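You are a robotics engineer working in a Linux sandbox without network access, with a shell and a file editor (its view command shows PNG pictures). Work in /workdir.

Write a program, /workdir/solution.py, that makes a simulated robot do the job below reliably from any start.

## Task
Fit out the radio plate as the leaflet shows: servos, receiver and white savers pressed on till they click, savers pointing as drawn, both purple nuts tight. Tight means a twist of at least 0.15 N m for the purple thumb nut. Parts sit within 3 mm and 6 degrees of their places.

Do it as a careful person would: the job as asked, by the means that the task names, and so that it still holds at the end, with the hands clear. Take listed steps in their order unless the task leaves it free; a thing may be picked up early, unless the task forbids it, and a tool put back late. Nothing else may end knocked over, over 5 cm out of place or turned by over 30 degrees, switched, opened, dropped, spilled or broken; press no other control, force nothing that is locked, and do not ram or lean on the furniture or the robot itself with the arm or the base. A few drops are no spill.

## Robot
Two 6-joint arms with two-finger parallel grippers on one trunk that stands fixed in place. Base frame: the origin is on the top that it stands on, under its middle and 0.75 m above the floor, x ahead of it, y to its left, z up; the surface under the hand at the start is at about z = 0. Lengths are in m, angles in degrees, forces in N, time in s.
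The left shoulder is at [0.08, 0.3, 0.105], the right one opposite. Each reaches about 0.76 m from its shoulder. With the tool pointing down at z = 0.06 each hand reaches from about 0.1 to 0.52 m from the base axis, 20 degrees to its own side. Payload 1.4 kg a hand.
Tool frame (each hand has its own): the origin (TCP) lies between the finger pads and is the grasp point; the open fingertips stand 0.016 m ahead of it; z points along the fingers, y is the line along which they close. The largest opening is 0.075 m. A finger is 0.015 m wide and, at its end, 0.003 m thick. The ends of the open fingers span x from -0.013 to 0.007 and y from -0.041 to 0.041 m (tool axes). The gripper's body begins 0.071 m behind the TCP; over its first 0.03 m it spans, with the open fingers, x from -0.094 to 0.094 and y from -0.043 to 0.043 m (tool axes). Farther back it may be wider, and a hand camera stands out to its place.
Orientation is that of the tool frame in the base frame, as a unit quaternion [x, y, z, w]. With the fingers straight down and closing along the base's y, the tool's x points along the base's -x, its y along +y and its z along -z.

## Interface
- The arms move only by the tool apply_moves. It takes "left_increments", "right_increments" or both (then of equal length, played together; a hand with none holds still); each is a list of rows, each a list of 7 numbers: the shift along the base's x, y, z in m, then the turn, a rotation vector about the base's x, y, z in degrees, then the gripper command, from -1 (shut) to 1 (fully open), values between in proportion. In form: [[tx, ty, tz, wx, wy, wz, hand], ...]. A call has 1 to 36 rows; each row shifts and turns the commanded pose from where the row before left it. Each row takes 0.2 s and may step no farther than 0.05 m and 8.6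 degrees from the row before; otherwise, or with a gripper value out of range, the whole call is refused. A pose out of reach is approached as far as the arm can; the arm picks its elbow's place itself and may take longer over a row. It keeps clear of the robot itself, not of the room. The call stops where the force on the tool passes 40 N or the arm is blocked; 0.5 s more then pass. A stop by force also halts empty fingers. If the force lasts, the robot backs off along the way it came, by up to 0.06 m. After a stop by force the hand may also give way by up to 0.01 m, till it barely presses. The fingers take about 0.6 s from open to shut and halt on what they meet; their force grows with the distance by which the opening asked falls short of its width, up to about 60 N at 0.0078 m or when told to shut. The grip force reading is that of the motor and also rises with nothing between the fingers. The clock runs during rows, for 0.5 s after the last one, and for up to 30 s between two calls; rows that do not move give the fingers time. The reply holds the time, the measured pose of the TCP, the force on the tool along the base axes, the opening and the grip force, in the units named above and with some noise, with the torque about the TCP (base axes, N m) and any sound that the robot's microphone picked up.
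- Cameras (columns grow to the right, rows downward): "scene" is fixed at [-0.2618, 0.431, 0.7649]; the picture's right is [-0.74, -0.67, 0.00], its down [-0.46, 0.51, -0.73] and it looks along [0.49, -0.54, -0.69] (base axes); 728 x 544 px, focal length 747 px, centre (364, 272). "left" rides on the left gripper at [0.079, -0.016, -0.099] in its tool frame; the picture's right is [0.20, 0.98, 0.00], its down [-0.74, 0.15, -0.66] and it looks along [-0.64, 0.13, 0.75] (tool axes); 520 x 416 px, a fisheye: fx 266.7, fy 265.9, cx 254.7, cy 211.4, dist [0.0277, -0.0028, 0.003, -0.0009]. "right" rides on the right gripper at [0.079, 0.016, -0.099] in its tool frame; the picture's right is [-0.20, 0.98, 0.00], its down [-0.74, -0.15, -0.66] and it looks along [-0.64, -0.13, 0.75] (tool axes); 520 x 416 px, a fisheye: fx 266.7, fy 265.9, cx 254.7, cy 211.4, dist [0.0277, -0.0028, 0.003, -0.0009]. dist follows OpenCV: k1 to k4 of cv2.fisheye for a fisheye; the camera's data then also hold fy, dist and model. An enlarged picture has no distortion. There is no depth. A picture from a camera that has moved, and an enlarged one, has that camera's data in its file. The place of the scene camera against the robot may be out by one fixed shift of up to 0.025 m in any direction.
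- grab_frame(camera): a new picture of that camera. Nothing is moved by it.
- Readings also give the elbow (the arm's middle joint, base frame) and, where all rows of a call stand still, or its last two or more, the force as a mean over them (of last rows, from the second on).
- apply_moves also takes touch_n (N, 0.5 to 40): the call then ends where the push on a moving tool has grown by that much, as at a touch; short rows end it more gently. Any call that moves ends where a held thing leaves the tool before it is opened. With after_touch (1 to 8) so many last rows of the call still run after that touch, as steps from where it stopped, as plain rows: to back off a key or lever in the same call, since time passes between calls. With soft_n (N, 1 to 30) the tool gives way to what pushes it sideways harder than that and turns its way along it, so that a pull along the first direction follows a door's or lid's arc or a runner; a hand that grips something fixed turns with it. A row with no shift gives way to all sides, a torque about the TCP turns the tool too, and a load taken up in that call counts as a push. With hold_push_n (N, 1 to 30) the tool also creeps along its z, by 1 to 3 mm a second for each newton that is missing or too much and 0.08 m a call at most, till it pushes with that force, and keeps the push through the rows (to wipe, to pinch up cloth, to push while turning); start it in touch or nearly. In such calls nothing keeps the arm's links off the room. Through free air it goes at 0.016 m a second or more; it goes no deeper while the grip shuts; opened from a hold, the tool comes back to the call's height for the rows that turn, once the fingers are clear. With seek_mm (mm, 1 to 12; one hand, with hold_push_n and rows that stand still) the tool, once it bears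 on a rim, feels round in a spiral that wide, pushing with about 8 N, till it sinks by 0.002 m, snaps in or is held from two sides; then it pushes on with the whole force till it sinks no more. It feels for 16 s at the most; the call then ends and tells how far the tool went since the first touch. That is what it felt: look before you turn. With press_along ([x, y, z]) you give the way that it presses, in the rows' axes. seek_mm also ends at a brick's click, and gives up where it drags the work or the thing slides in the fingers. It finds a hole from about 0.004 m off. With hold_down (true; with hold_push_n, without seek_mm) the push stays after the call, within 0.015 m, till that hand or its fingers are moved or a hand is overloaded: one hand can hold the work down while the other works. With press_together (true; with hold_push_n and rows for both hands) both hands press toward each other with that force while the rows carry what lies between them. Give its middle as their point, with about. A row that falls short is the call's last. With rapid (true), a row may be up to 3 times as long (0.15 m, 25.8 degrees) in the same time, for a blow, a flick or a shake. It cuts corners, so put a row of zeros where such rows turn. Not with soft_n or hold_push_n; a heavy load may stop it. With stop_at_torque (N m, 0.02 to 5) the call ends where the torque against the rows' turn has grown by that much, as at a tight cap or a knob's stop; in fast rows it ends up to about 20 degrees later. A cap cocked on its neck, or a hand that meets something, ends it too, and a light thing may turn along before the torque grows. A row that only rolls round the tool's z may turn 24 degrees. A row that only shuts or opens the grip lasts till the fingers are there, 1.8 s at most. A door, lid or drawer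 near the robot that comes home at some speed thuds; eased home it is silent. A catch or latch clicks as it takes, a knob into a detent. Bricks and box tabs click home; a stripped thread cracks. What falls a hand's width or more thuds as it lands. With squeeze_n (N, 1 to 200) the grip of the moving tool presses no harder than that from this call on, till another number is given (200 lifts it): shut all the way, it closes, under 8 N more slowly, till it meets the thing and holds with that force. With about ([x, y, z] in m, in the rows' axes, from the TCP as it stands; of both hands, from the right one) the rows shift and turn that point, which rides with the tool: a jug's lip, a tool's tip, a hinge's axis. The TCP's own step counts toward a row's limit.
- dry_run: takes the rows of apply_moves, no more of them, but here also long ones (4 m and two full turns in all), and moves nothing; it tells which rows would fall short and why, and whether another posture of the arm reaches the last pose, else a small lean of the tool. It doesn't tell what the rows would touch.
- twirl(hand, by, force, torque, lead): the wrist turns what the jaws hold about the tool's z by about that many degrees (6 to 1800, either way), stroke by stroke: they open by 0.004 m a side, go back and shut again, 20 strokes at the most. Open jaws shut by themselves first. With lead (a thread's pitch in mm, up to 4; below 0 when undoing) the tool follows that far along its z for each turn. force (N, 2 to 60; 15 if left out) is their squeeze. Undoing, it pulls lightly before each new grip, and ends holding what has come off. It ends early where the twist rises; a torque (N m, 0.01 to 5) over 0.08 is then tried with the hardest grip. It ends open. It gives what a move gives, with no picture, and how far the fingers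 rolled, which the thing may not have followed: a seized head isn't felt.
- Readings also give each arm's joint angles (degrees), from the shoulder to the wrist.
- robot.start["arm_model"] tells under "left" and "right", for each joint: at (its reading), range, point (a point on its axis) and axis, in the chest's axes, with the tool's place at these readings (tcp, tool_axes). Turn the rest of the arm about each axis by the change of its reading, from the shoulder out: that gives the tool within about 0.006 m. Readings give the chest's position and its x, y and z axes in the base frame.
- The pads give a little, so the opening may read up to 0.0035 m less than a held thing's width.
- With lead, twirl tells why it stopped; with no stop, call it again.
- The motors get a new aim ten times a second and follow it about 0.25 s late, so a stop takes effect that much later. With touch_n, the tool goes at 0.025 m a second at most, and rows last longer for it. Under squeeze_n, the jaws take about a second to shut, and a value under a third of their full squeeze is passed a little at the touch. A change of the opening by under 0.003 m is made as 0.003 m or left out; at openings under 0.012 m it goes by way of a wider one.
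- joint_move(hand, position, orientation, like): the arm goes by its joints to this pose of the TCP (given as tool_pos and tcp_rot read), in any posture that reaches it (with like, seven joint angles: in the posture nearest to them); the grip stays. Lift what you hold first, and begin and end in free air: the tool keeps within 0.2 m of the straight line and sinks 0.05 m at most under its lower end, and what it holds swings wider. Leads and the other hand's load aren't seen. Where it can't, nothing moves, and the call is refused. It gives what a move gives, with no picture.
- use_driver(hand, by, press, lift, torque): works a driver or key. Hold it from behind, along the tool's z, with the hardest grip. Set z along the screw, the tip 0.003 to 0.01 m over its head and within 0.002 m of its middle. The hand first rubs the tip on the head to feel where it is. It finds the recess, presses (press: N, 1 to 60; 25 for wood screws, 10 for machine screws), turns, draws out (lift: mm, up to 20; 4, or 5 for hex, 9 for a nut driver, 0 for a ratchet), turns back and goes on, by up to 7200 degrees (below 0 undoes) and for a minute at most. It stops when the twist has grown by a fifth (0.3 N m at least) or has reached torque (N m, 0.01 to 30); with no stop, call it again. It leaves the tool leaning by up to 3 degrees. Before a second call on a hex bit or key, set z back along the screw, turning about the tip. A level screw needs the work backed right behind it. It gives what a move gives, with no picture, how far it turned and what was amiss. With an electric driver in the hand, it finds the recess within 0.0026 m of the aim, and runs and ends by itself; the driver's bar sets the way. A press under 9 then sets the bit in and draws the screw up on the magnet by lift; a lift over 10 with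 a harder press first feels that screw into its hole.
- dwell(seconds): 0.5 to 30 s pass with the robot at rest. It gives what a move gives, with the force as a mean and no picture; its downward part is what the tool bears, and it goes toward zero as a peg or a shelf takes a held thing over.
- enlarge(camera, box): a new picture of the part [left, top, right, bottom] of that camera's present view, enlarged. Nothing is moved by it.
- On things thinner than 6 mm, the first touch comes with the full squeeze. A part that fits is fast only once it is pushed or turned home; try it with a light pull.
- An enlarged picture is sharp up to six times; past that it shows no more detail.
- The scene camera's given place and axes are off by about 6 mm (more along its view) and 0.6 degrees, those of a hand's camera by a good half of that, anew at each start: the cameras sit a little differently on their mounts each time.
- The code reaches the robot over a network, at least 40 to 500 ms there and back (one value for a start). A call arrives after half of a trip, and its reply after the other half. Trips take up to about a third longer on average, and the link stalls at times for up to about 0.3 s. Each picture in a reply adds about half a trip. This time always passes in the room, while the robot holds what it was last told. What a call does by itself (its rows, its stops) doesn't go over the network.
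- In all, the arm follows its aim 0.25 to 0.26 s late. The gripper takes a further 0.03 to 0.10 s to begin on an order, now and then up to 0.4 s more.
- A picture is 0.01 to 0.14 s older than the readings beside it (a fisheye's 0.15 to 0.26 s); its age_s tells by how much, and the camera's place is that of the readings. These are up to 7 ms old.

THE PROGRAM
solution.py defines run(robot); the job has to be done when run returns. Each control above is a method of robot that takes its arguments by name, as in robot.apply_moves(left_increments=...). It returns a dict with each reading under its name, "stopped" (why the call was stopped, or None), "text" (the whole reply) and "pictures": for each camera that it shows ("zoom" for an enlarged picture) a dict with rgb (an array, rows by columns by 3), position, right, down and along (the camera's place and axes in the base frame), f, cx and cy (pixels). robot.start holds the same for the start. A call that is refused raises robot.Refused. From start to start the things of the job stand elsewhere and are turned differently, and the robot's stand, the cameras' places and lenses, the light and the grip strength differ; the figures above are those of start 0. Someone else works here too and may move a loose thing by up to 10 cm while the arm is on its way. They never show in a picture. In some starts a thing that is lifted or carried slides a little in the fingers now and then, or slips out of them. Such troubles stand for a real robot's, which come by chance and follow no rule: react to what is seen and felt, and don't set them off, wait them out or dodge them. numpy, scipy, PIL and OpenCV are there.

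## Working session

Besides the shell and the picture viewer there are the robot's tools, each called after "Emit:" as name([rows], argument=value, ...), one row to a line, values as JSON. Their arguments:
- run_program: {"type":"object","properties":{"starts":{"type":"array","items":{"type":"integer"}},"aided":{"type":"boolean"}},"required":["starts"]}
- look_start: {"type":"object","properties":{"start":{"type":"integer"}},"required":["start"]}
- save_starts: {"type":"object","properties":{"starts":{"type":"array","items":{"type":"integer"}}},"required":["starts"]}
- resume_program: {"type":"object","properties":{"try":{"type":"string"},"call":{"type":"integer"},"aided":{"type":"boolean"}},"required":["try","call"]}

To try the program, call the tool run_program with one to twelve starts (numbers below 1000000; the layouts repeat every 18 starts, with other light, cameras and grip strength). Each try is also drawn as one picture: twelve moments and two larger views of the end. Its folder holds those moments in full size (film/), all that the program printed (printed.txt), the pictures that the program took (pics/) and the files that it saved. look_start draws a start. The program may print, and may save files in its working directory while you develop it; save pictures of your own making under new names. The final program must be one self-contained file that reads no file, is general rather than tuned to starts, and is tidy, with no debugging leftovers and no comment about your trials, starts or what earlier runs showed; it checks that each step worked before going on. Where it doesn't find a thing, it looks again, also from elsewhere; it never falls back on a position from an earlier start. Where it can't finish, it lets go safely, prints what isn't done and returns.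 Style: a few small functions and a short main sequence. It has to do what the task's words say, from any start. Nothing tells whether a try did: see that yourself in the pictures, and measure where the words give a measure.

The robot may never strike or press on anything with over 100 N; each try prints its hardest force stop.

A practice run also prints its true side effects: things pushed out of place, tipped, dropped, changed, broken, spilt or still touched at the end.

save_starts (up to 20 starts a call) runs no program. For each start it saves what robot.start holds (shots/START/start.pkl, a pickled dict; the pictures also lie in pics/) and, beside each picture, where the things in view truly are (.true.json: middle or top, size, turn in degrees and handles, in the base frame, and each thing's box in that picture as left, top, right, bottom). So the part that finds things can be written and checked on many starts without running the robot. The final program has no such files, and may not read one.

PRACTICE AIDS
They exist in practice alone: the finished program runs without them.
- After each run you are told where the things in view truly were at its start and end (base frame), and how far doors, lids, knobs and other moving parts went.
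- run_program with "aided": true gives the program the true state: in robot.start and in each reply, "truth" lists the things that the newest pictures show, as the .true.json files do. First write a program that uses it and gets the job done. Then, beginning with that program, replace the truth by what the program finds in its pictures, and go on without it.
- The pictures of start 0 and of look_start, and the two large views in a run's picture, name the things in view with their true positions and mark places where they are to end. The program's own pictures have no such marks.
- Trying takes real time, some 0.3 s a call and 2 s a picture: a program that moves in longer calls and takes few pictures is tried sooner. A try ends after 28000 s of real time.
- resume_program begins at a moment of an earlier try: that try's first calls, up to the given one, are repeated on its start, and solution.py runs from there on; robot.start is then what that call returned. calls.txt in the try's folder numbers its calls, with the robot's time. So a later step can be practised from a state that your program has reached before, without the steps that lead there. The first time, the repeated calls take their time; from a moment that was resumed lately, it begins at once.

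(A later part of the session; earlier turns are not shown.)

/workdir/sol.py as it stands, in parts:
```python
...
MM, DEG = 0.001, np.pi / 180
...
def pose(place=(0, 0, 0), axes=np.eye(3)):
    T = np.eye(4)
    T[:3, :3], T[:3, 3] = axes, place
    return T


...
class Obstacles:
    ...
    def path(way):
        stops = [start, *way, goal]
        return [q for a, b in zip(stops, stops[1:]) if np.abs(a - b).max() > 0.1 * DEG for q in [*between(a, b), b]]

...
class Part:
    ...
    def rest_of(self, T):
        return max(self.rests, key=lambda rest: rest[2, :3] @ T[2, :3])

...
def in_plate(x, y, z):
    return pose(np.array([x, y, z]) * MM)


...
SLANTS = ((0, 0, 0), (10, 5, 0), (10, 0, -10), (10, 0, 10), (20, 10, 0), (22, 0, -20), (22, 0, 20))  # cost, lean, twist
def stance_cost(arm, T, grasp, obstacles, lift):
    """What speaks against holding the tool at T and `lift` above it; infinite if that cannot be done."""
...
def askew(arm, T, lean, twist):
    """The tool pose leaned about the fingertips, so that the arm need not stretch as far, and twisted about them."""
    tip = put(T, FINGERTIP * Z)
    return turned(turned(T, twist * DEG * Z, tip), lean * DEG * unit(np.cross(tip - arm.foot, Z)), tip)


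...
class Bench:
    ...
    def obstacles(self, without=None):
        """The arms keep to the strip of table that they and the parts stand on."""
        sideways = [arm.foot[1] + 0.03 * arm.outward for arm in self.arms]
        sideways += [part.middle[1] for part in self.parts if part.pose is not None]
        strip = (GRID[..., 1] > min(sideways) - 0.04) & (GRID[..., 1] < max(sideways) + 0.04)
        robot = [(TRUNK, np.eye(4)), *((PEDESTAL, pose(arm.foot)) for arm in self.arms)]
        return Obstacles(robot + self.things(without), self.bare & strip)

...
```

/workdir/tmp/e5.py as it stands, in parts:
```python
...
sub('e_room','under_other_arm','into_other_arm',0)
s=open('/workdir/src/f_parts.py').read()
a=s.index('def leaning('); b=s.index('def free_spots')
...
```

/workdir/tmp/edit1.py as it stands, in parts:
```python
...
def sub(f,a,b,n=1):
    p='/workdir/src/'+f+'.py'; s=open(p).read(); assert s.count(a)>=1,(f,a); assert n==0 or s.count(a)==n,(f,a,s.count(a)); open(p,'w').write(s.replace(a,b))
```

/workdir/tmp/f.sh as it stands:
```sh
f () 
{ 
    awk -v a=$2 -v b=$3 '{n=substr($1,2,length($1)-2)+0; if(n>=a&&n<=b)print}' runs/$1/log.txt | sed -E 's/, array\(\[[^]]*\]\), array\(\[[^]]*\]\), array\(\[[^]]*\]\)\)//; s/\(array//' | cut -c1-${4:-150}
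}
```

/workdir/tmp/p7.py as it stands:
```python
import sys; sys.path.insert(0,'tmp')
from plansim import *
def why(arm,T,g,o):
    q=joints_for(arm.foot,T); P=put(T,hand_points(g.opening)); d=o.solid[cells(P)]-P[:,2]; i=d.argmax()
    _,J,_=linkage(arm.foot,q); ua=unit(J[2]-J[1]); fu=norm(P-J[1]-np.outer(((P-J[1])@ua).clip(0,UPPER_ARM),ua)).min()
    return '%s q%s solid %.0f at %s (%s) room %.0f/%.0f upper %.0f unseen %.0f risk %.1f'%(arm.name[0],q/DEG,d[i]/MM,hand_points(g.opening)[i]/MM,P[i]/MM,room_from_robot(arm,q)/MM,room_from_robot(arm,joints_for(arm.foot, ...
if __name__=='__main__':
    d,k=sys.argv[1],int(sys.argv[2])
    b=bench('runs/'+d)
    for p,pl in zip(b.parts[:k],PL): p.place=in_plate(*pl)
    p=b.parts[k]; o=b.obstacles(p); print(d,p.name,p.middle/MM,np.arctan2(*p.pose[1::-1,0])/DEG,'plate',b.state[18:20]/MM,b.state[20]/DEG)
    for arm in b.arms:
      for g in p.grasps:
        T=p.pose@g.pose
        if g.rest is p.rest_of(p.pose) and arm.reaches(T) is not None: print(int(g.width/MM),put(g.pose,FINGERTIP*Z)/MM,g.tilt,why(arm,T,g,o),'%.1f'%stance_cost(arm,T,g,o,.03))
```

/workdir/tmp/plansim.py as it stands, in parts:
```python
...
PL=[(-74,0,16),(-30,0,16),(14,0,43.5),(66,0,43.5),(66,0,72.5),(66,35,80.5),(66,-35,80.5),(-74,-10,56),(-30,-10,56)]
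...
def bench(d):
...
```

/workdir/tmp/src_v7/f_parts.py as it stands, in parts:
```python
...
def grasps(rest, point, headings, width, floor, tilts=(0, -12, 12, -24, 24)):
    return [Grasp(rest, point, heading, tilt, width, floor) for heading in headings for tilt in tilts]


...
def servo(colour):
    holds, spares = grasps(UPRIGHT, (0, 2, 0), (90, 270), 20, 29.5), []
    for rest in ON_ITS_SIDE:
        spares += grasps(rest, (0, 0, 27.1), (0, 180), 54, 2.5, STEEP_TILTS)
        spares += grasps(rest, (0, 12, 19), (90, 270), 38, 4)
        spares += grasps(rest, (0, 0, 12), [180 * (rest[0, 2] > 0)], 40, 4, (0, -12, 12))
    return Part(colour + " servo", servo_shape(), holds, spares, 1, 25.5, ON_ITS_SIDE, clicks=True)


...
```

```bash
cd /workdir; cat > tmp/p8.py <<'EOF'
import sys; sys.path.insert(0,'tmp')
from plansim import *
from p7 import why
for d in sys.argv[2:]:
    k=int(sys.argv[1])
    b=bench('runs/'+d)
    for p,pl in zip(b.parts[:k],PL): p.place=in_plate(*pl)
    p=b.parts[k]; o=b.obstacles(p); print(d,p.name,p.middle/MM)
    rows=[]
    for arm in b.arms:
      for g in p.grasps:
        if g.rest is not p.rest_of(p.pose): continue
        for extra,lean,twist in SLANTS:
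            if g.width>=0.03 and twist: continue
            T=askew(arm,p.pose@g.pose,lean,twist)
            c=extra+stance_cost(arm,T,g,o,.03)
            if c<200: rows.append((c,'%d tilt %d lean %d '%(g.width/MM,g.tilt,lean)+why(arm,T,g,o)))
    for c,s in sorted(rows)[:10]: print('  %.0f'%c,s)
EOF
./py tmp/p8.py 0 041_start221 037_start77 034_start59 032_start41 031_start23; cat runs/039_start203/printed.txt | head
```

```text
041_start221 blue servo [ 158. -251.   10.]
  86 54 tilt 40 lean 0 r q[-23.  11. 140.  64.  70.  26.] solid -7 at [-77.  38. -59.] ([ 252. -322.   15.]) room 18/7 upper 60 unseen 306 risk 84.6
  98 38 tilt 24 lean 10 l q[ -69.   53.   61.   50.  115. -105.] solid -7 at [-7. 30. 16.] ([ 134. -228.   -1.]) room -0/5 upper 247 unseen 22 risk 8.3
  99 38 tilt 24 lean 0 r q[ 31.   3. 136.  65.  91.  -3.] solid -12 at [-7. 30. 16.] ([ 134. -227.    4.]) room -5/-1 upper 29 unseen 27 risk 9.8
  103 54 tilt 40 lean 5 r q[-25.   9. 141.  63.  68.  22.] solid -7 at [ -7. -38.  16.] ([ 132. -279.   -1.]) room 17/5 upper 49 unseen 359 risk 91.9
  108 54 tilt 30 lean 0 r q[-20.  -0. 143.  62.  73.  33.] solid -11 at [-7. 38. 16.] ([ 195. -238.    3.]) room 6/-1 upper 56 unseen 83 risk 39.7
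  110 38 tilt 24 lean 5 l q[ -70.   59.   49.   61.  114. -105.] solid -9 at [-7. 30. 16.] ([ 134. -227.    1.]) room -4/1 upper 234 unseen 24 risk 9.1
  128 54 tilt 45 lean 5 r q[-27.  15. 139.  64.  67.  19.] solid -2 at [-84.  38. -65.] ([ 257. -330.   10.]) room 23/10 upper 46 unseen 458 risk 117.0
  150 54 tilt 30 lean 5 r q[-22.  -3. 145.  60.  70.  29.] solid -7 at [ -7. -38.  16.] ([ 133. -280.   -1.]) room 4/-4 upper 54 unseen 124 risk 53.4
  162 54 tilt 45 lean 0 r q[-25.  17. 138.  66.  68.  23.] solid 3 at [-90.  63. -71.] ([ 282. -323.    5.]) room 25/11 upper 57 unseen 430 risk 106.6
  167 54 tilt 40 lean 10 r q[-28.   7. 143.  62.  66.  18.] solid -4 at [ -7. -38.  16.] ([ 133. -279.   -4.]) room 18/4 upper 37 unseen 416 risk 102.6
037_start77 blue servo [ 157. -252.   10.]
  87 54 tilt 40 lean 0 r q[-24.  11. 140.  64.  70.  26.] solid -7 at [-77.  38. -59.] ([ 251. -323.   15.]) room 18/7 upper 59 unseen 306 risk 86.0
  104 54 tilt 40 lean 5 r q[-26.   9. 141.  63.  68.  22.] solid -7 at [ -7. -38.  16.] ([ 132. -281.   -1.]) room 17/5 upper 47 unseen 358 risk 92.7
  106 38 tilt 24 lean 10 l q[ -69.   53.   61.   50.  115. -105.] solid -7 at [-7. 30. 16.] ([ 133. -229.   -1.]) room -2/4 upper 247 unseen 23 risk 9.8
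  114 54 tilt 30 lean 0 r q[-20.  -0. 143.  62.  73.  32.] solid -11 at [-7. 38. 16.] ([ 194. -239.    3.]) room 6/-1 upper 56 unseen 82 risk 42.1
  129 54 tilt 45 lean 5 r q[-27.  15. 139.  65.  67.  19.] solid -3 at [-84.  38. -65.] ([ 256. -330.   11.]) room 23/10 upper 45 unseen 488 risk 117.2
  154 54 tilt 30 lean 5 r q[-23.  -3. 145.  61.  71.  28.] solid -7 at [ -7. -38.  16.] ([ 132. -281.   -1.]) room 4/-5 upper 54 unseen 140 risk 54.8
  162 54 tilt 45 lean 0 r q[-25.  17. 138.  66.  69.  23.] solid 3 at [-90.  63. -71.] ([ 282. -324.    5.]) room 24/11 upper 56 unseen 430 risk 107.5
  170 54 tilt 40 lean 10 r q[-28.   7. 143.  62.  66.  17.] solid -4 at [ -7. -38.  16.] ([ 132. -280.   -4.]) room 18/4 upper 36 unseen 414 risk 104.3
  196 54 tilt 45 lean 10 r q[-29.  14. 141.  63.  65.  14.] solid -4 at [ -7. -38.  16.] ([ 132. -280.   -4.]) room 21/9 upper 34 unseen 519 risk 128.2
034_start59 blue servo [ 157. -252.   10.]
  89 54 tilt 40 lean 0 r q[-24.  11. 140.  64.  70.  26.] solid -7 at [-77.  38. -59.] ([ 250. -323.   15.]) room 18/6 upper 59 unseen 333 risk 87.9
  107 38 tilt 24 lean 10 l q[ -69.   53.   61.   50.  115. -105.] solid -7 at [-7. 30. 16.] ([ 133. -229.   -1.]) room -2/3 upper 246 unseen 24 risk 8.9
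  119 54 tilt 30 lean 0 r q[-20.  -0. 143.  62.  73.  32.] solid -11 at [-7. 38. 16.] ([ 194. -239.    2.]) room 5/-2 upper 56 unseen 87 risk 44.7
  133 54 tilt 45 lean 5 r q[-27.  15. 139.  65.  67.  19.] solid -3 at [-84.  38. -65.] ([ 255. -331.   11.]) room 22/9 upper 44 unseen 490 risk 121.8
  147 54 tilt 40 lean 5 r q[-26.   9. 141.  63.  68.  22.] solid -7 at [ -7. -38.  16.] ([ 131. -281.   -1.]) room 17/5 upper 47 unseen 386 risk 93.6
  166 54 tilt 45 lean 0 r q[-25.  17. 138.  66.  69.  23.] solid 3 at [-90.  63. -71.] ([ 281. -325.    5.]) room 24/10 upper 56 unseen 430 risk 110.8
  175 54 tilt 40 lean 10 r q[-28.   7. 143.  62.  66.  17.] solid -4 at [ -7. -38.  16.] ([ 132. -280.   -4.]) room 17/4 upper 36 unseen 443 risk 107.3
032_start41 blue servo [ 156. -259.   10.]
  107 54 tilt 40 lean 0 r q[-25.  12. 139.  65.  71.  24.] solid -7 at [-77.  38. -59.] ([ 250. -329.   15.]) room 20/7 upper 54 unseen 413 risk 105.9
  127 54 tilt 40 lean 5 r q[-28.  10. 141.  64.  69.  20.] solid -7 at [ -7. -38.  16.] ([ 130. -288.   -1.]) room 19/6 upper 43 unseen 471 risk 115.7
  132 54 tilt 30 lean 0 r q[-22.   0. 143.  62.  74.  30.] solid -11 at [-7. 38. 16.] ([ 193. -246.    3.]) room 7/-1 upper 57 unseen 160 risk 62.5
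  153 54 tilt 45 lean 5 r q[-29.  16. 139.  65.  68.  17.] solid -3 at [-84.  38. -65.] ([ 255. -337.   11.]) room 22/11 upper 42 unseen 580 risk 141.0
  170 54 tilt 30 lean 5 r q[-25.  -3. 145.  61.  72.  26.] solid -7 at [ -7. -38.  16.] ([ 131. -288.   -1.]) room 5/-4 upper 51 unseen 204 risk 75.6
  189 54 tilt 45 lean 0 r q[-27.  18. 137.  67.  70.  21.] solid 3 at [-90.  63. -71.] ([ 281. -331.    5.]) room 24/11 upper 52 unseen 550 risk 133.8
031_start23 blue servo [ 155. -255.   10.]
  99 54 tilt 40 lean 0 r q[-25.  11. 140.  65.  71.  25.] solid -7 at [-77.  38. -59.] ([ 249. -327.   15.]) room 18/6 upper 56 unseen 358 risk 97.3
  120 38 tilt 24 lean 10 l q[ -70.   54.   60.   50.  115. -105.] solid -7 at [-7. 30. 16.] ([ 131. -233.   -1.]) room -5/0 upper 246 unseen 1 risk 6.8
  131 54 tilt 30 lean 0 r q[-21.  -0. 143.  62.  73.  31.] solid -11 at [-7. 38. 16.] ([ 192. -243.    2.]) room 5/-3 upper 55 unseen 119 risk 51.8
  143 54 tilt 45 lean 5 r q[-28.  15. 139.  65.  68.  18.] solid -3 at [-84.  38. -65.] ([ 254. -334.   11.]) room 21/9 upper 42 unseen 549 risk 131.9
  159 54 tilt 40 lean 5 r q[-27.   9. 141.  63.  69.  21.] solid -7 at [ -7. -38.  16.] ([ 129. -284.   -1.]) room 17/4 upper 44 unseen 413 risk 103.6
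  179 54 tilt 45 lean 0 r q[-26.  17. 138.  66.  69.  22.] solid 3 at [-90.  63. -71.] ([ 280. -328.    5.]) room 23/9 upper 53 unseen 488 risk 123.7
  193 54 tilt 40 lean 10 r q[-29.   7. 143.  62.  67.  16.] solid -4 at [ -7. -38.  16.] ([ 130. -284.   -4.]) room 17/3 upper 33 unseen 472 risk 118.2
The radio plate is fitted out.
```

```bash
cd /workdir; . tmp/f.sh; for r in 032_start41 034_start59 037_start77; do echo == $r; awk '/STEP 2/{p=1} /STEP 3/{p=0} p' runs/$r/log.txt | cut -c1-170 | head -24; done; echo; grep -n "" runs/039_start203/calls.txt | sed -n 40,75p | cut -c1-200
```

```text
== 032_start41
== 034_start59
[47] STEP 2 t 76.2
[48] PLAN blue servo right -12 0.0 [ 150.5 -103.5   10. ]
[49]   >> apply_moves right hand out of reach, approached as far as the arm can: row 30 (row 30: the arm would meet the robot's body; short by 0.015 m and 2.0 degrees)
[50] SETBACK a move was cut short
[55] PLAN blue servo right -12 0.0 [ 150.5 -103.5   10. ]
[56]   >> apply_moves right hand out of reach, approached as far as the arm can: row 29 (row 29: the arm would meet the robot's body; short by 0.014 m and 3.0 degrees)
[57] SETBACK a move was cut short
[62] PLAN blue servo right -12 0.0 [ 150.5 -103.5   10. ]
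[63]   >> apply_moves right hand out of reach, approached as far as the arm can: row 29 (row 29: the arm would meet the robot's body; short by 0.013 m and 3.0 degrees)
[64] SETBACK a move was cut short
[69] PLAN blue servo right -12 0.0 [ 150.5 -103.5   10. ]
[70]   >> apply_moves right hand out of reach, approached as far as the arm can: row 29 (row 29: the arm would meet the robot's body; short by 0.013 m and 3.0 degrees)
[71] SETBACK a move was cut short
[76] PLAN blue servo right -12 0.0 [ 150.5 -103.5   10. ]
[77]   >> apply_moves right hand out of reach, approached as far as the arm can: row 29 (row 29: the arm would meet the robot's body; short by 0.014 m and 3.0 degrees)
[78] SETBACK a move was cut short
[83] PLAN blue servo right -12 0.0 [ 150.5 -103.5   10. ]
[84]   >> apply_moves right hand out of reach, approached as far as the arm can: row 29 (row 29: the arm would meet the robot's body; short by 0.014 m and 3.0 degrees)
[85] SETBACK a move was cut short
[90] PLAN blue servo right -12 0.0 [ 150.5 -103.5   10. ]
[91]   >> apply_moves right hand out of reach, approached as far as the arm can: row 29 (row 29: the arm would meet the robot's body; short by 0.011 m and 2.0 degrees)
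[92] SETBACK a move was cut short
[97] PLAN blue servo right -12 0.0 [ 150.5 -103.5   10. ]
[98]   >> apply_moves right hand out of reach, approached as far as the arm can: row 29 (row 29: the arm would meet the robot's body; short by 0.013 m and 3.0 degrees)
== 037_start77
[42] STEP 2 t 67.6
[43] PLAN blue servo left 24 [10.  0.] [163.5 169.5  10. ]
[49] find_mount score 0.71/207 [ 84.  -16.6 -99.2] 9.1s
[52] see_plate score 0.70/465 (array([-0.,  0., -0.,  0.,  0.,  0.]), array([ 361.8, -175.2,   -6.5]), array([-0.1, -0.5, -0.8, -1.2, -0.6,  2.4]), array([-7.8, -3.6, -5.
[54] see_plate score 0.72/462 (array([ 1.2,  0. ,  0.3, -0.1, -0.2, -0.1]), array([ 361.6, -175.3,   -6.5]), array([-0.3,  0.8, -0.8, -2.4, -0.6,  2.1]), array([-11.5,   
[56] see_plate score 0.79/487 (array([-0.3,  0.5, -0.8,  0.1,  0.1,  0.1]), array([ 362. , -175.3,   -6.6]), array([ 0.2, -0.7,  0.6, -2.4, -0.2,  2.7]), array([-9.9, -4.
[58] see_plate score 0.70/453 (array([-0.6, -0.7,  0.4, -0.1, -0.2, -0.1]), array([ 362. , -175.3,   -6.7]), array([ 0.2, -0.8,  0.5, -2.2, -0.2,  2.8]), array([-9.5, -4.
[60] see_plate score 0.78/488 (array([-1.2, -0.2, -0.2,  0.1,  0.1, -0.3]), array([ 362. , -175.3,   -6.7]), array([ 0.2, -0.8,  0.6, -2.2, -0.3,  2.7]), array([-9.2, -4.
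[62] see_plate score 0.80/505 (array([-1.3, -0.3, -0.3,  0. ,  0.5, -0.3]), array([ 362.1, -175.3,   -6.7]), array([ 0.4, -1. ,  0.7, -2.3, -0.3,  2.8]), array([-10. ,  -
[67] identify white saver [280.5 371.1  10. ] 0.16/234
[68] identify white saver [292.  234.2  10. ] 0.87/29
[68] identify score 0.87/29 white saver 2.4s
[71] identify yellow bar [ 267.7 -296.6   10. ] 0.51/268
[71] identify score 0.51/268 yellow bar 1.4s
[73] identify yellow bar [422.4 298.7  10. ] 0.09/268
[74] identify yellow bar [ 243.1 -324.    10. ] 0.26/268
[74] identify score 0.26/268 yellow bar 2.4s
[74] PLAN blue servo left 24 [10.  0.] [358.4 135.1  10. ]
[77] loose blue servo 0.67 0.54 [ 0.7  0.1 -1.7  0.2  0.2 -0. ]
[77] see_loose score 0.67/330 [ 157.7 -251.8   14.8] 1.8s
[84] see_held score 0.64/227 [-2.3  1.   1.5  0.  -0.1 -0.3] 1.1s
[87] see_held score 0.70/227 [-0.2  0.1  0.4  0.5  0.1  0.2] 1.9s
[94] identify yellow bar [ 269.6 -319.1   10. ] 0.77/268
[94] identify score 0.77/268 yellow bar 1.4s

40:40 64.7 s grab_frame
41:41 65.8 s grab_frame
42:42 79.2 s apply_moves
43:43 79.4 s enlarge
44:44 82.9 s apply_moves
45:45 85.7 s apply_moves
46:46 88.2 s apply_moves
47:47 89.6 s apply_moves
48:48 92.0 s apply_moves
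49:49 92.2 s enlarge
50:50 100.5 s apply_moves
51:51 104.7 s apply_moves
52:52 104.9 s enlarge
53:53 107.8 s apply_moves
54:54 109.7 s apply_moves
55:55 110.5 s joint_move
56:56 111.9 s apply_moves
57:57 114.4 s apply_moves
58:58 114.5 s grab_frame
59:59 122.1 s apply_moves
60:60 122.2 s enlarge
61:61 125.8 s apply_moves
62:62 128.7 s apply_moves
63:63 131.5 s apply_moves
64:64 133.8 s apply_moves
65:65 135.2 s apply_moves
66:66 137.6 s apply_moves
67:67 137.8 s enlarge
68:68 141.8 s apply_moves
69:69 141.9 s enlarge
70:70 142.2 s enlarge
71:71 145.2 s apply_moves
72:72 148.0 s apply_moves
73:73 150.9 s apply_moves
74:74 151.0 s enlarge
75:75 151.2 s enlarge
```

```bash
cd /workdir; cat tmp/edit1.py; cat build.py; cd tmp; python3 - <<'EOF'
from edit1 import sub
sub('f_parts.py','spares += grasps(rest, (0, 12, 19), (90, 270), 38, 4)','spares += grasps(rest, (0, 12, 19), (90, 270), 38, 4, (0, -12, 12, -24, 24, -34, 34, -42, 42))')
EOF
cd ..; python3 build.py; ./py tmp/p8.py 0 041_start221 032_start41 031_start23 | cut -c1-190
```

```text
import re
def sub(f,a,b,n=1):
    p='/workdir/src/'+f+'.py'; s=open(p).read(); assert s.count(a)>=1,(f,a); assert n==0 or s.count(a)==n,(f,a,s.count(a)); open(p,'w').write(s.replace(a,b))
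import glob,re
s=''.join(open(f).read().rstrip()+'\n\n\n' for f in sorted(glob.glob('/workdir/src/*.py'))).rstrip()+'\n'
open('/workdir/sol.py','w').write(s)
open('/workdir/final.py','w').write(re.sub(r'(?m)^ *say\(.*\n','',s))
041_start221 blue servo [ 158. -251.   10.]
  86 54 tilt 40 lean 0 r q[-23.  11. 140.  64.  70.  26.] solid -7 at [-77.  38. -59.] ([ 252. -322.   15.]) room 18/7 upper 60 unseen 306 risk 84.6
  98 38 tilt 24 lean 10 l q[ -69.   53.   61.   50.  115. -105.] solid -7 at [-7. 30. 16.] ([ 134. -228.   -1.]) room -0/5 upper 247 unseen 22 risk 8.3
  99 38 tilt 24 lean 0 r q[ 31.   3. 136.  65.  91.  -3.] solid -12 at [-7. 30. 16.] ([ 134. -227.    4.]) room -5/-1 upper 29 unseen 27 risk 9.8
  103 54 tilt 40 lean 5 r q[-25.   9. 141.  63.  68.  22.] solid -7 at [ -7. -38.  16.] ([ 132. -279.   -1.]) room 17/5 upper 49 unseen 359 risk 91.9
  108 54 tilt 30 lean 0 r q[-20.  -0. 143.  62.  73.  33.] solid -11 at [-7. 38. 16.] ([ 195. -238.    3.]) room 6/-1 upper 56 unseen 83 risk 39.7
  110 38 tilt 24 lean 5 l q[ -70.   59.   49.   61.  114. -105.] solid -9 at [-7. 30. 16.] ([ 134. -227.    1.]) room -4/1 upper 234 unseen 24 risk 9.1
  128 54 tilt 45 lean 5 r q[-27.  15. 139.  64.  67.  19.] solid -2 at [-84.  38. -65.] ([ 257. -330.   10.]) room 23/10 upper 46 unseen 458 risk 117.0
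  150 54 tilt 30 lean 5 r q[-22.  -3. 145.  60.  70.  29.] solid -7 at [ -7. -38.  16.] ([ 133. -280.   -1.]) room 4/-4 upper 54 unseen 124 risk 53.4
  162 54 tilt 45 lean 0 r q[-25.  17. 138.  66.  68.  23.] solid 3 at [-90.  63. -71.] ([ 282. -323.    5.]) room 25/11 upper 57 unseen 430 risk 106.6
  167 54 tilt 40 lean 10 r q[-28.   7. 143.  62.  66.  18.] solid -4 at [ -7. -38.  16.] ([ 133. -279.   -4.]) room 18/4 upper 37 unseen 416 risk 102.6
032_start41 blue servo [ 156. -259.   10.]
  107 54 tilt 40 lean 0 r q[-25.  12. 139.  65.  71.  24.] solid -7 at [-77.  38. -59.] ([ 250. -329.   15.]) room 20/7 upper 54 unseen 413 risk 105.9
  127 54 tilt 40 lean 5 r q[-28.  10. 141.  64.  69.  20.] solid -7 at [ -7. -38.  16.] ([ 130. -288.   -1.]) room 19/6 upper 43 unseen 471 risk 115.7
  132 54 tilt 30 lean 0 r q[-22.   0. 143.  62.  74.  30.] solid -11 at [-7. 38. 16.] ([ 193. -246.    3.]) room 7/-1 upper 57 unseen 160 risk 62.5
  153 54 tilt 45 lean 5 r q[-29.  16. 139.  65.  68.  17.] solid -3 at [-84.  38. -65.] ([ 255. -337.   11.]) room 22/11 upper 42 unseen 580 risk 141.0
  170 54 tilt 30 lean 5 r q[-25.  -3. 145.  61.  72.  26.] solid -7 at [ -7. -38.  16.] ([ 131. -288.   -1.]) room 5/-4 upper 51 unseen 204 risk 75.6
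  189 54 tilt 45 lean 0 r q[-27.  18. 137.  67.  70.  21.] solid 3 at [-90.  63. -71.] ([ 281. -331.    5.]) room 24/11 upper 52 unseen 550 risk 133.8
031_start23 blue servo [ 155. -255.   10.]
  99 54 tilt 40 lean 0 r q[-25.  11. 140.  65.  71.  25.] solid -7 at [-77.  38. -59.] ([ 249. -327.   15.]) room 18/6 upper 56 unseen 358 risk 97.3
  120 38 tilt 24 lean 10 l q[ -70.   54.   60.   50.  115. -105.] solid -7 at [-7. 30. 16.] ([ 131. -233.   -1.]) room -5/0 upper 246 unseen 1 risk 6.8
  131 54 tilt 30 lean 0 r q[-21.  -0. 143.  62.  73.  31.] solid -11 at [-7. 38. 16.] ([ 192. -243.    2.]) room 5/-3 upper 55 unseen 119 risk 51.8
  143 54 tilt 45 lean 5 r q[-28.  15. 139.  65.  68.  18.] solid -3 at [-84.  38. -65.] ([ 254. -334.   11.]) room 21/9 upper 42 unseen 549 risk 131.9
  159 54 tilt 40 lean 5 r q[-27.   9. 141.  63.  69.  21.] solid -7 at [ -7. -38.  16.] ([ 129. -284.   -1.]) room 17/4 upper 44 unseen 413 risk 103.6
  179 54 tilt 45 lean 0 r q[-26.  17. 138.  66.  69.  22.] solid 3 at [-90.  63. -71.] ([ 280. -328.    5.]) room 23/9 upper 53 unseen 488 risk 123.7
  193 54 tilt 40 lean 10 r q[-29.   7. 143.  62.  67.  16.] solid -4 at [ -7. -38.  16.] ([ 130. -284.   -4.]) room 17/3 upper 33 unseen 472 risk 118.2Traceback (most recent call last):
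  File "<stdin>", line 2, in <module>
  File "/workdir/tmp/edit1.py", line 3, in sub
    p='/workdir/src/'+f+'.py'; s=open(p).read(); assert s.count(a)>=1,(f,a); assert n==0 or s.count(a)==n,(f,a,s.count(a)); open(p,'w').write(s.replace(a,b))
                                 ~~~~^^^
FileNotFoundError: [Errno 2] No such file or directory: '/workdir/src/f_parts.py.py'
```

```bash
cd /workdir/tmp; python3 - <<'EOF'
from edit1 import sub
sub('f_parts','spares += grasps(rest, (0, 12, 19), (90, 270), 38, 4)','spares += grasps(rest, (0, 12, 19), (90, 270), 38, 4, (0, -12, 12, -24, 24, -34, 34, -42, 42))')
EOF
cd ..; python3 build.py; ./py tmp/p8.py 0 041_start221 032_start41 031_start23 | cut -c1-190 | awk '/servo/{n=0} n++<6'
```

```text
041_start221 blue servo [ 158. -251.   10.]
  29 38 tilt 42 lean 10 r q[ 32.  12. 131.  69.  92.  -1.] solid -12 at [-7. 30. 16.] ([ 134. -227.    4.]) room 5/6 upper 39 unseen 25 risk 7.4
  78 38 tilt -34 lean 5 l q[-75.  60.  41.  62. 123.  68.] solid 3 at [100.  30. -94.] ([ 283. -196.   39.]) room 2/10 upper 234 unseen 25 risk 8.0
  78 38 tilt 34 lean 5 r q[ 31.   9. 133.  67.  92.  -2.] solid -12 at [-7. 30. 16.] ([ 134. -227.    4.]) room 1/4 upper 35 unseen 26 risk 7.7
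  86 54 tilt 40 lean 0 r q[-23.  11. 140.  64.  70.  26.] solid -7 at [-77.  38. -59.] ([ 252. -322.   15.]) room 18/7 upper 60 unseen 306 risk 84.6
  98 38 tilt 24 lean 10 l q[ -69.   53.   61.   50.  115. -105.] solid -7 at [-7. 30. 16.] ([ 134. -228.   -1.]) room -0/5 upper 247 unseen 22 risk 8.3
032_start41 blue servo [ 156. -259.   10.]
  106 38 tilt 34 lean 5 r q[ 30.   8. 134.  67.  93.  -3.] solid -12 at [-7. 30. 16.] ([ 132. -235.    4.]) room -5/-1 upper 32 unseen -4 risk 6.4
  107 54 tilt 40 lean 0 r q[-25.  12. 139.  65.  71.  24.] solid -7 at [-77.  38. -59.] ([ 250. -329.   15.]) room 20/7 upper 54 unseen 413 risk 105.9
  112 38 tilt 42 lean 10 r q[ 31.  11. 133.  68.  93.  -2.] solid 9 at [-94. -22. -71.] ([ 260. -211.   33.]) room -0/1 upper 35 unseen -4 risk 5.7
  127 54 tilt 40 lean 5 r q[-28.  10. 141.  64.  69.  20.] solid -7 at [ -7. -38.  16.] ([ 130. -288.   -1.]) room 19/6 upper 43 unseen 471 risk 115.7
  132 54 tilt 30 lean 0 r q[-22.   0. 143.  62.  74.  30.] solid -11 at [-7. 38. 16.] ([ 193. -246.    3.]) room 7/-1 upper 57 unseen 160 risk 62.5
031_start23 blue servo [ 155. -255.   10.]
  97 38 tilt 34 lean 5 r q[ 31.   8. 134.  67.  92.  -2.] solid 3 at [-94. -22. -71.] ([ 258. -209.   39.]) room -3/0 upper 32 unseen -4 risk 6.1
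  99 54 tilt 40 lean 0 r q[-25.  11. 140.  65.  71.  25.] solid -7 at [-77.  38. -59.] ([ 249. -327.   15.]) room 18/6 upper 56 unseen 358 risk 97.3
  112 38 tilt 42 lean 10 r q[ 31.  11. 132.  68.  92.  -1.] solid 9 at [-94. -22. -71.] ([ 260. -208.   33.]) room 1/3 upper 35 unseen -3 risk 5.5
  120 38 tilt 24 lean 10 l q[ -70.   54.   60.   50.  115. -105.] solid -7 at [-7. 30. 16.] ([ 131. -233.   -1.]) room -5/0 upper 246 unseen 1 risk 6.8
  131 54 tilt 30 lean 0 r q[-21.  -0. 143.  62.  73.  31.] solid -11 at [-7. 38. 16.] ([ 192. -243.    2.]) room 5/-3 upper 55 unseen 119 risk 51.8
```

```bash
cd /workdir; cat src/b_shapes.py
```

```text
# ---------------------------------------------------------------- models (sizes in mm)

def rectangle(x, y, half_x, half_y):
    return np.array([x, y]) + np.array([[-1, -1], [1, -1], [1, 1], [-1, 1]]) * [half_x, half_y]


def circle(x, y, radius, count=48, start=0.0, end=None):
    a = np.linspace(start, 2 * np.pi if end is None else end, count, endpoint=end is not None)
    return np.c_[x + radius * np.cos(a), y + radius * np.sin(a)]


class Shape:
    """Convex solids, and points along their edges, each with its direction, its two faces and its rounding."""

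    def __init__(self, spacing):
        self.spacing, self.axes = spacing, np.eye(3)
        self.corners, self.planes, self.edges = [], [], np.zeros((0, 15))

    def line(self, a, b, face, other_face, crease, weight, radius=0.0):
        length = norm(np.subtract(b, a))
        count = max(1, int(np.ceil(length / self.spacing - 0.3)))
        points = np.linspace(a, b, 2 * count + 1)[1::2] @ self.axes.T * MM
        rest = np.r_[(np.array([np.subtract(b, a) / length, face, other_face]) @ self.axes.T).ravel(),
                     crease / (1 + 3 * abs(radius)), weight * min(1, length / count / self.spacing), radius * MM]
        self.edges = np.vstack([self.edges, np.c_[points, np.tile(rest, (count, 1))]])

    def rim(self, outline, z, weight, up=1, out=1, radius=0.0):
        for a, b in zip(outline, np.roll(outline, -1, 0)) if weight else ():
            along = unit(b - a)
            self.line([*a, z], [*b, z], up * Z, [out * along[1], -out * along[0], 0], True, weight, radius)
        return self

    def loft(self, low, high, weight, creases=True, radius=0.0):
        """The solid between two outlines in space, with the edges that join them."""
        faces = unit(np.cross(np.roll(high, -1, 0) - low, high - np.roll(low, -1, 0)))
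        faces *= np.sign(faces[0] @ (low[0] - low.mean(0)))
        for a, b, face, other in zip(low, high, faces, np.roll(faces, 1, 0)):
            self.line(a, b, face, other, creases and face @ other < 0.5, weight, radius)
        every = max(1, len(low) // 16)
        self.corners.append(np.vstack([low[::every], high[::every]]) @ self.axes.T * MM)
        self.planes.append(np.unique(ConvexHull(self.corners[-1]).equations.round(7), axis=0))
        return faces

    def prism(self, outline, bottom, top, weights=(1, 1, 1), radius=0.0):
        """The weights are those of the top, foot and side edges."""
        self.rim(outline, top, weights[0], radius=radius).rim(outline, bottom, weights[1], up=-1, radius=radius)
        self.loft(*(np.c_[outline, np.full(len(outline), z)] for z in (bottom, top)), weights[2], radius=radius)
        return self

    @property
    def hull(self):
        return np.vstack(self.corners)

    @property
    def middle(self):
        return (self.hull.min(0) + self.hull.max(0)) / 2


DECK, STUD_TOP = 42.0, 90.0


def plate_shape():
    shape = Shape(2.5).prism(rectangle(0, 0, 100, 48), 0, 10, (0.5, 0.2, 0.3), 0.5)
    shape.prism(rectangle(0, 0, 96, 43.9), DECK - 2, DECK, (1, 0, 0))
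    for x in (-74, -30):
        shape.rim(rectangle(x, 0, 10.3, 20.35), DECK, 0.5, out=-1)
    for x, half_x, half_y, top in ((14, 16.5, 21.5, 49.5), (66, 18.2, 29.7, 52.5)):
        shape.prism(rectangle(x, 0, half_x, half_y), DECK, top, (1.5, 1.5, 1.5))
    for y in (-35, 35):
        shape.prism(circle(66, y, 2.55, 24), DECK, STUD_TOP, (0, 0, 1))
    return shape


def servo_shape():
    shape = Shape(1.0).prism(rectangle(0, 0, 10, 20), 0.3, 38, radius=0.7)
    for y in (-23, 23):
        shape.prism(rectangle(0, y, 9.5, 4), 26, 28.5, radius=0.6)
    shape.prism(circle(0, -10, 6.6), 38, 40, (0.7, 0, 0.7))
    shape.prism(circle(0, -10, 2.8, 24), 40, 43.8, (2, 1, 2), 0.3)
    return shape.rim(rectangle(0, 10.1, 9.75, 6.15), 38, 1.5)


def receiver_shape():
    shape = Shape(1.0).prism(rectangle(0, 0, 13, 18), 0, 17, radius=1.4)
    return shape.rim(rectangle(0, 11.3, 10, 4.2), 17.2, 2)


def battery_shape():
    shape = Shape(1.2)
    shape.axes = turn(np.pi / 2 * X)
    corners = [circle(x, z, 7.5, 8, k * np.pi / 2, (k + 1) * np.pi / 2)
               for k, (x, z) in enumerate(np.roll(rectangle(0, 14.5, 7, 7), 2, 0))]
    return shape.prism(np.vstack(corners), -26, 26, radius=0.3)


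def bar_shape():
    shape = Shape(1.2).prism(rectangle(0, 0, 9, 44), 0, 8, radius=1.0)
    for y in (-35, 35):
        shape.rim(circle(0, y, 2.85, 24), 8, 3, out=-1).rim(circle(0, y, 2.85, 24), 0, 3, up=-1, out=-1)
    return shape


def nut_shape():
    shape = Shape(0.8).prism(circle(0, 0, 12.45), 4.3, 15, radius=1.2).prism(circle(0, 0, 6.5), 0, 4.3, (0, 1, 1))
    return shape.rim(circle(0, 0, 2.8, 24), 15, 3, out=-1).rim(circle(0, 0, 2.8, 24), 0, 3, up=-1, out=-1)


def saver_shape():
    shape = Shape(0.7).prism(circle(0, 0, 7.55), 0, 11.2, radius=0.2)
    shape.prism(np.vstack([circle(0, -21, 3, 9, np.pi, 2 * np.pi), [[4.5, -5], [-4.5, -5]]]), 0, 3.2, radius=0.3)
    for y in (-13, -17, -21):
        shape.rim(circle(0, y, 0.87, 8), 3.2, 2, out=-1)
    return shape.rim(circle(0, 0, 2.37, 24), 12, 2, out=-1)


FINGERTIP = 16 * MM
FINGER_SECTIONS = ((16, 5.2, -7, 0.1, 2.9), (-10.9, 5.3, -26.8, 0.1, 7.6), (-40, 5.6, -57.5, 3.1, 19.5),
                   (-71, 6, -90, 3.1, 28))  # z, front, back, inner and outer face


def finger_sections(opening, sign):
    return [np.array([[x, sign * (opening / MM / 2 + y), z]
                      for x, y in ((front, inner), (front, outer), (back, outer), (back, inner))])
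            for z, front, back, inner, outer in FINGER_SECTIONS]


def fingers_shape(opening):
    shape = Shape(1.0)
    for sign in (1, -1):
        tip, middle, root, _ = finger_sections(opening, sign)
        faces = shape.loft(tip, middle, 1, creases=False)
        shape.loft(middle, root, 0.7, creases=False)
        for a, b, face in zip(tip, np.roll(tip, -1, 0), faces):
            shape.line(a, b, face, Z, False, 3)
    return shape


PLATE = plate_shape()
```

```bash
cd /workdir/tmp; python3 - <<'EOF'
from edit1 import sub
sub('f_parts','spares += grasps(rest, (0, 12, 19), (90, 270), 38, 4, (0, -12, 12, -24, 24, -34, 34, -42, 42))','spares += grasps(rest, (0, 12, 19), (90, 270), 38, 4) + grasps(rest, (0, -10, 22), (90, 270), 43.5, 3)')
EOF
cd ..; python3 build.py; ./py tmp/p8.py 0 041_start221 032_start41 031_start23 | cut -c1-190 | awk '/servo/{n=0} n++<6'
```

```text
041_start221 blue servo [ 158. -251.   10.]
  4 43 tilt 24 lean 0 r q[ 30.   8. 131.  65.  91.  -3.] solid -5 at [-94. -22. -71.] ([ 279. -197.   47.]) room 10/13 upper 47 unseen -3 risk 3.6
  15 43 tilt 24 lean 5 r q[ 31.   2. 134.  63.  92.  -3.] solid -11 at [-7. 33. 16.] ([ 153. -215.    3.]) room 5/7 upper 39 unseen -3 risk 4.4
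  16 43 tilt 24 lean 5 l q[ -67.   59.   50.   62.  115. -102.] solid -2 at [-84. -33. -65.] ([ 274. -209.   44.]) room 14/22 upper 233 unseen -0 risk 3.1
  28 43 tilt -24 lean 10 l q[-75.  55.  50.  57. 113.  69.] solid -5 at [  5. -33.  16.] ([ 153. -216.   -3.]) room 6/16 upper 239 unseen 3 risk 4.5
  66 43 tilt 24 lean 10 l q[ -67.   53.   62.   51.  116. -102.] solid 0 at [-94. -22. -71.] ([ 278. -190.   42.]) room 18/25 upper 246 unseen 3 risk 2.8
032_start41 blue servo [ 156. -259.   10.]
  18 43 tilt 24 lean 5 l q[ -68.   61.   46.   63.  114. -103.] solid -2 at [-84. -33. -65.] ([ 271. -216.   44.]) room 10/18 upper 232 unseen -0 risk 3.9
  47 43 tilt 24 lean 0 r q[ 29.   7. 132.  65.  92.  -5.] solid -5 at [-94. -22. -71.] ([ 276. -204.   47.]) room 5/8 upper 42 unseen -3 risk 4.7
  68 43 tilt 24 lean 10 l q[ -67.   55.   59.   52.  116. -103.] solid 0 at [-94. -22. -71.] ([ 275. -198.   42.]) room 13/20 upper 245 unseen 3 risk 3.8
  88 43 tilt 24 lean 5 r q[ 30.   1. 135.  63.  92.  -4.] solid -11 at [-7. 33. 16.] ([ 150. -223.    3.]) room -1/1 upper 35 unseen -3 risk 5.7
  98 43 tilt -24 lean 10 l q[-76.  57.  45.  59. 113.  68.] solid -5 at [  5. -33.  16.] ([ 150. -224.   -3.]) room -1/12 upper 237 unseen 3 risk 5.8
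031_start23 blue servo [ 155. -255.   10.]
  5 43 tilt 24 lean 0 r q[ 30.   7. 132.  65.  92.  -4.] solid -5 at [-94. -22. -71.] ([ 276. -202.   47.]) room 6/10 upper 43 unseen -3 risk 4.4
  17 43 tilt 24 lean 5 l q[ -68.   60.   47.   63.  115. -103.] solid -1 at [-94.   0. -71.] ([ 263. -179.   43.]) room 10/18 upper 233 unseen -0 risk 3.8
  79 43 tilt 24 lean 5 r q[ 30.   1. 135.  63.  92.  -3.] solid -11 at [-7. 33. 16.] ([ 150. -220.    3.]) room 0/3 upper 36 unseen -3 risk 5.3
  85 43 tilt 24 lean 10 l q[ -67.   54.   60.   51.  116. -103.] solid 4 at [-94.   0. -71.] ([ 262. -177.   38.]) room 13/21 upper 245 unseen 3 risk 3.6
  87 43 tilt -24 lean 10 l q[-76.  56.  47.  58. 113.  69.] solid -5 at [  5. -33.  16.] ([ 150. -220.   -3.]) room 1/13 upper 238 unseen 3 risk 5.4
```

```bash
cd /workdir/tmp; python3 - <<'EOF'
from edit1 import sub
sub('f_parts','cost = risk + 3 * strain','cost = risk * (1 + risk / 50) + 3 * strain')
EOF
cd ..; python3 build.py; for l in $(seq 0 17); do ls -d runs/03[5-8]_start* runs/04*_start* | awk -F'start' -v l=$l '{ if ($2%18==l) print $0}' | while read d; do [ -f $d/ck_1.pkl ] && echo $d; done | tail -1; done | sed 's/runs\///' > tmp/all18.txt; cat tmp/all18.txt | tr '\n' ' '; (time ./py tmp/plansim.py $(head -9 tmp/all18.txt)) > tmp/ps1.txt 2>&1 & ./py tmp/plansim.py $(tail -n +10 tmp/all18.txt) > tmp/ps2.txt 2>&1; wait; cat tmp/ps1.txt tmp/ps2.txt
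```

```text
038_start90 038_start73 037_start74 041_start219 041_start220 041_start221 038_start96 041_start223 041_start224 041_start225 041_start208 041_start209 037_start84 041_start229 038_start86 041_start231 041_start214 037_start89 2 r40/0(0,0)>r54/-45(2,1)>r20/0(0,0) | l54/-40(5,4)>r20/0(0,1) | r36/0(0,0) | r29/0(0,2) | r18/0(1,1) | r24/0(0,1) st246 | r24/0(0,2) st204 | r15/0(0,0) | r15/0(0,0)
1 r38/0(0,0)>r54/-45(2,1)>l20/0(2,2) | r54/40(3,2)>r20/0(0,3) | r36/0(2,1) | r29/0(0,1) | r18/0(3,2) | r24/0(0,1) st216 | r24/0(0,1) st168 | l15/0(4,2) | r15/0(0,2)
0 r54/-45(2,2)>r20/0(1,0) | r54/-40(2,2)>r20/0(0,1) | r26/0(0,1) | r29/0(0,1) | r18/0(1,1) | r24/0(0,1) st243 | r24/0(0,2) st213 | r15/0(0,0) | r15/0(0,0)
6 r40/-12(0,0)>r54/-45(2,1)>r20/0(0,0) | r38/0(0,0)>r54/-45(2,1)>r20/0(0,1) | l36/24(3,2)>r36/0(0,0) | r29/0(0,1) | r18/0(1,1) | l24/-12(2,2)>r24/0(0,1) st237 | r24/-12(0,0) st240 | r15/0(1,0) | l15/0(2,3)
3 r43/-12(1,1)>r54/40(2,2)>r20/0(0,0) | l54/-40(9,4)>r20/0(0,1) | r36/-24(0,0)>r36/0(0,0) | r29/0(0,1) | r18/0(1,1) | r24/0(0,1) st246 | r24/12(11,2) st261 | r15/12(2,2) | r15/0(0,0)
4 r40/12(0,0)>r54/40(2,2)>r20/0(0,0) | l38/-24(12,3)>r54/-45(2,1)>r20/0(0,1) | r36/0(0,1) | r29/0(2,1) | r18/12(2,2) | r24/0(0,1) st216 | r24/0(0,1) st234 | r15/0(0,0) | l15/12(4,5)
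5 r43/24(4,1)>r54/-45(2,2)>r20/0(0,0) | l54/-40(4,4)>r20/0(0,1) | r26/-24(0,0)>r36/0(0,1) | r29/0(0,1) | r18/0(1,3) | r24/0(0,2) st201 | r24/0(0,1) st213 | r15/0(1,0) | l15/-12(2,2)>r15/0(0,0)
7 r54/0(1,1)>r54/-45(2,1)>r20/0(0,0) | l54/-40(5,4)>r20/0(0,1) | r36/-12(0,0) | r29/0(0,1) | r18/12+0,10(2,1) | r24/0(2,1) st243 | r24/0(0,1) st243 | r15/0(1,1) | r15/0(1,0)
8 r54/40(11,2)>r20/0(0,0) | r43/-12(1,1)>r54/-45(2,1)>r20/0(0,1) | r26/-12(7,1) | r29/24(2,0)>r29/0(0,1) | r18/12(5,1)>r18/0(1,2) | r24/0(0,1) st213 | r24/12(9,0) st216 | r15/0(0,0) | r15/0(0,0)

real	2m46.265s
user	2m45.032s
sys	0m0.379s
12 r54/-45(2,2)>r20/0(0,0) | r54/-40(2,2)>r20/0(0,1) | r26/0(0,1) | r29/0(0,1) | r18/0(1,1) | r24/0(0,1) st249 | r24/0(3,1) st225 | r15/0(0,0) | r15/0(0,0)
17 r54/-40(2,2)>r20/0(0,0) | r38/-12(0,0)>r54/-45(2,1)>r20/0(0,1) | r36/0(0,0) | r29/0(6,1) | r18/-12(8,1) | r24/0(0,1) st255 | r24/0(0,1) st246 | r15/0(2,0) | r15/0(0,0)
14 r38/-12(0,0)>r54/-45(2,2)>r20/0(0,0) | l54/-40(4,4)>r20/0(0,1) | r36/0(0,0) | r29/0(2,1) | r18/0(1,1) | r24/0(0,1) st216 | r24/0(3,1) st240 | r15/0(1,0) | r15/0(4,0)
10 r54/-45(4,2)>r20/0(0,2) | l54/-40(4,4)>r20/0(0,1) | r36/0(0,1) | r29/0(1,1) | r18/0(1,1) | r24/0(0,1) st231 | r24/0(0,1) st237 | r15/0(0,1) | r15/0(0,1)
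11 l54/-45(5,4)>r20/0(1,1) | r54/-15(1,1)>r54/40(2,2)>r20/0(0,1) | l26/-12(2,3) | r29/0(0,1) | r18/0+0,-10(6,1)>r18/0(1,1) | r24/0(0,1) st234 | r24/0(0,1) st240 | r15/0(1,1) | r15/-12(1,0)
16 r54/40(4,2)>r20/0(0,0) | r38/-12(0,0)>r54/40(2,2)>r20/0(0,1) | r36/0(0,0) | r29/0(2,1) | r18/0(1,1) | l24/0(2,4) st222 | r24/0(4,1) st162 | r15/0(1,0) | r15/0(0,0)
9 r54/-40(2,2)>r20/0(0,0) | r54/-45(2,1)>r20/0(0,1) | r36/0(0,0) | r29/0(3,1) | r18/0(1,1) | r24/0(0,1) st249 | r24/0(7,1) st243 | r15/0(1,0) | r15/-12(0,0)
13 r54/-45(2,3)>r20/0(0,0) | r54/-45(2,1)>r20/-12(0,1) | r36/0(1,0) | r29/0(0,1) | r18/0(1,1) | r24/0(0,1) st225 | r24/0(1,1) st153 | r15/0(0,0) | r15/0(0,0)
15 r54/-45(2,2)>r20/0(0,2) | r54/-45(2,2)>r20/0(1,2) | r26/0(0,1) | r52/30(1,1)>r29/0(0,1) | r18/0(7,1) | r24/0(2,1) st213 | r24/0(1,1) st234 | r15/0(2,1) | r15/0(0,1)
```

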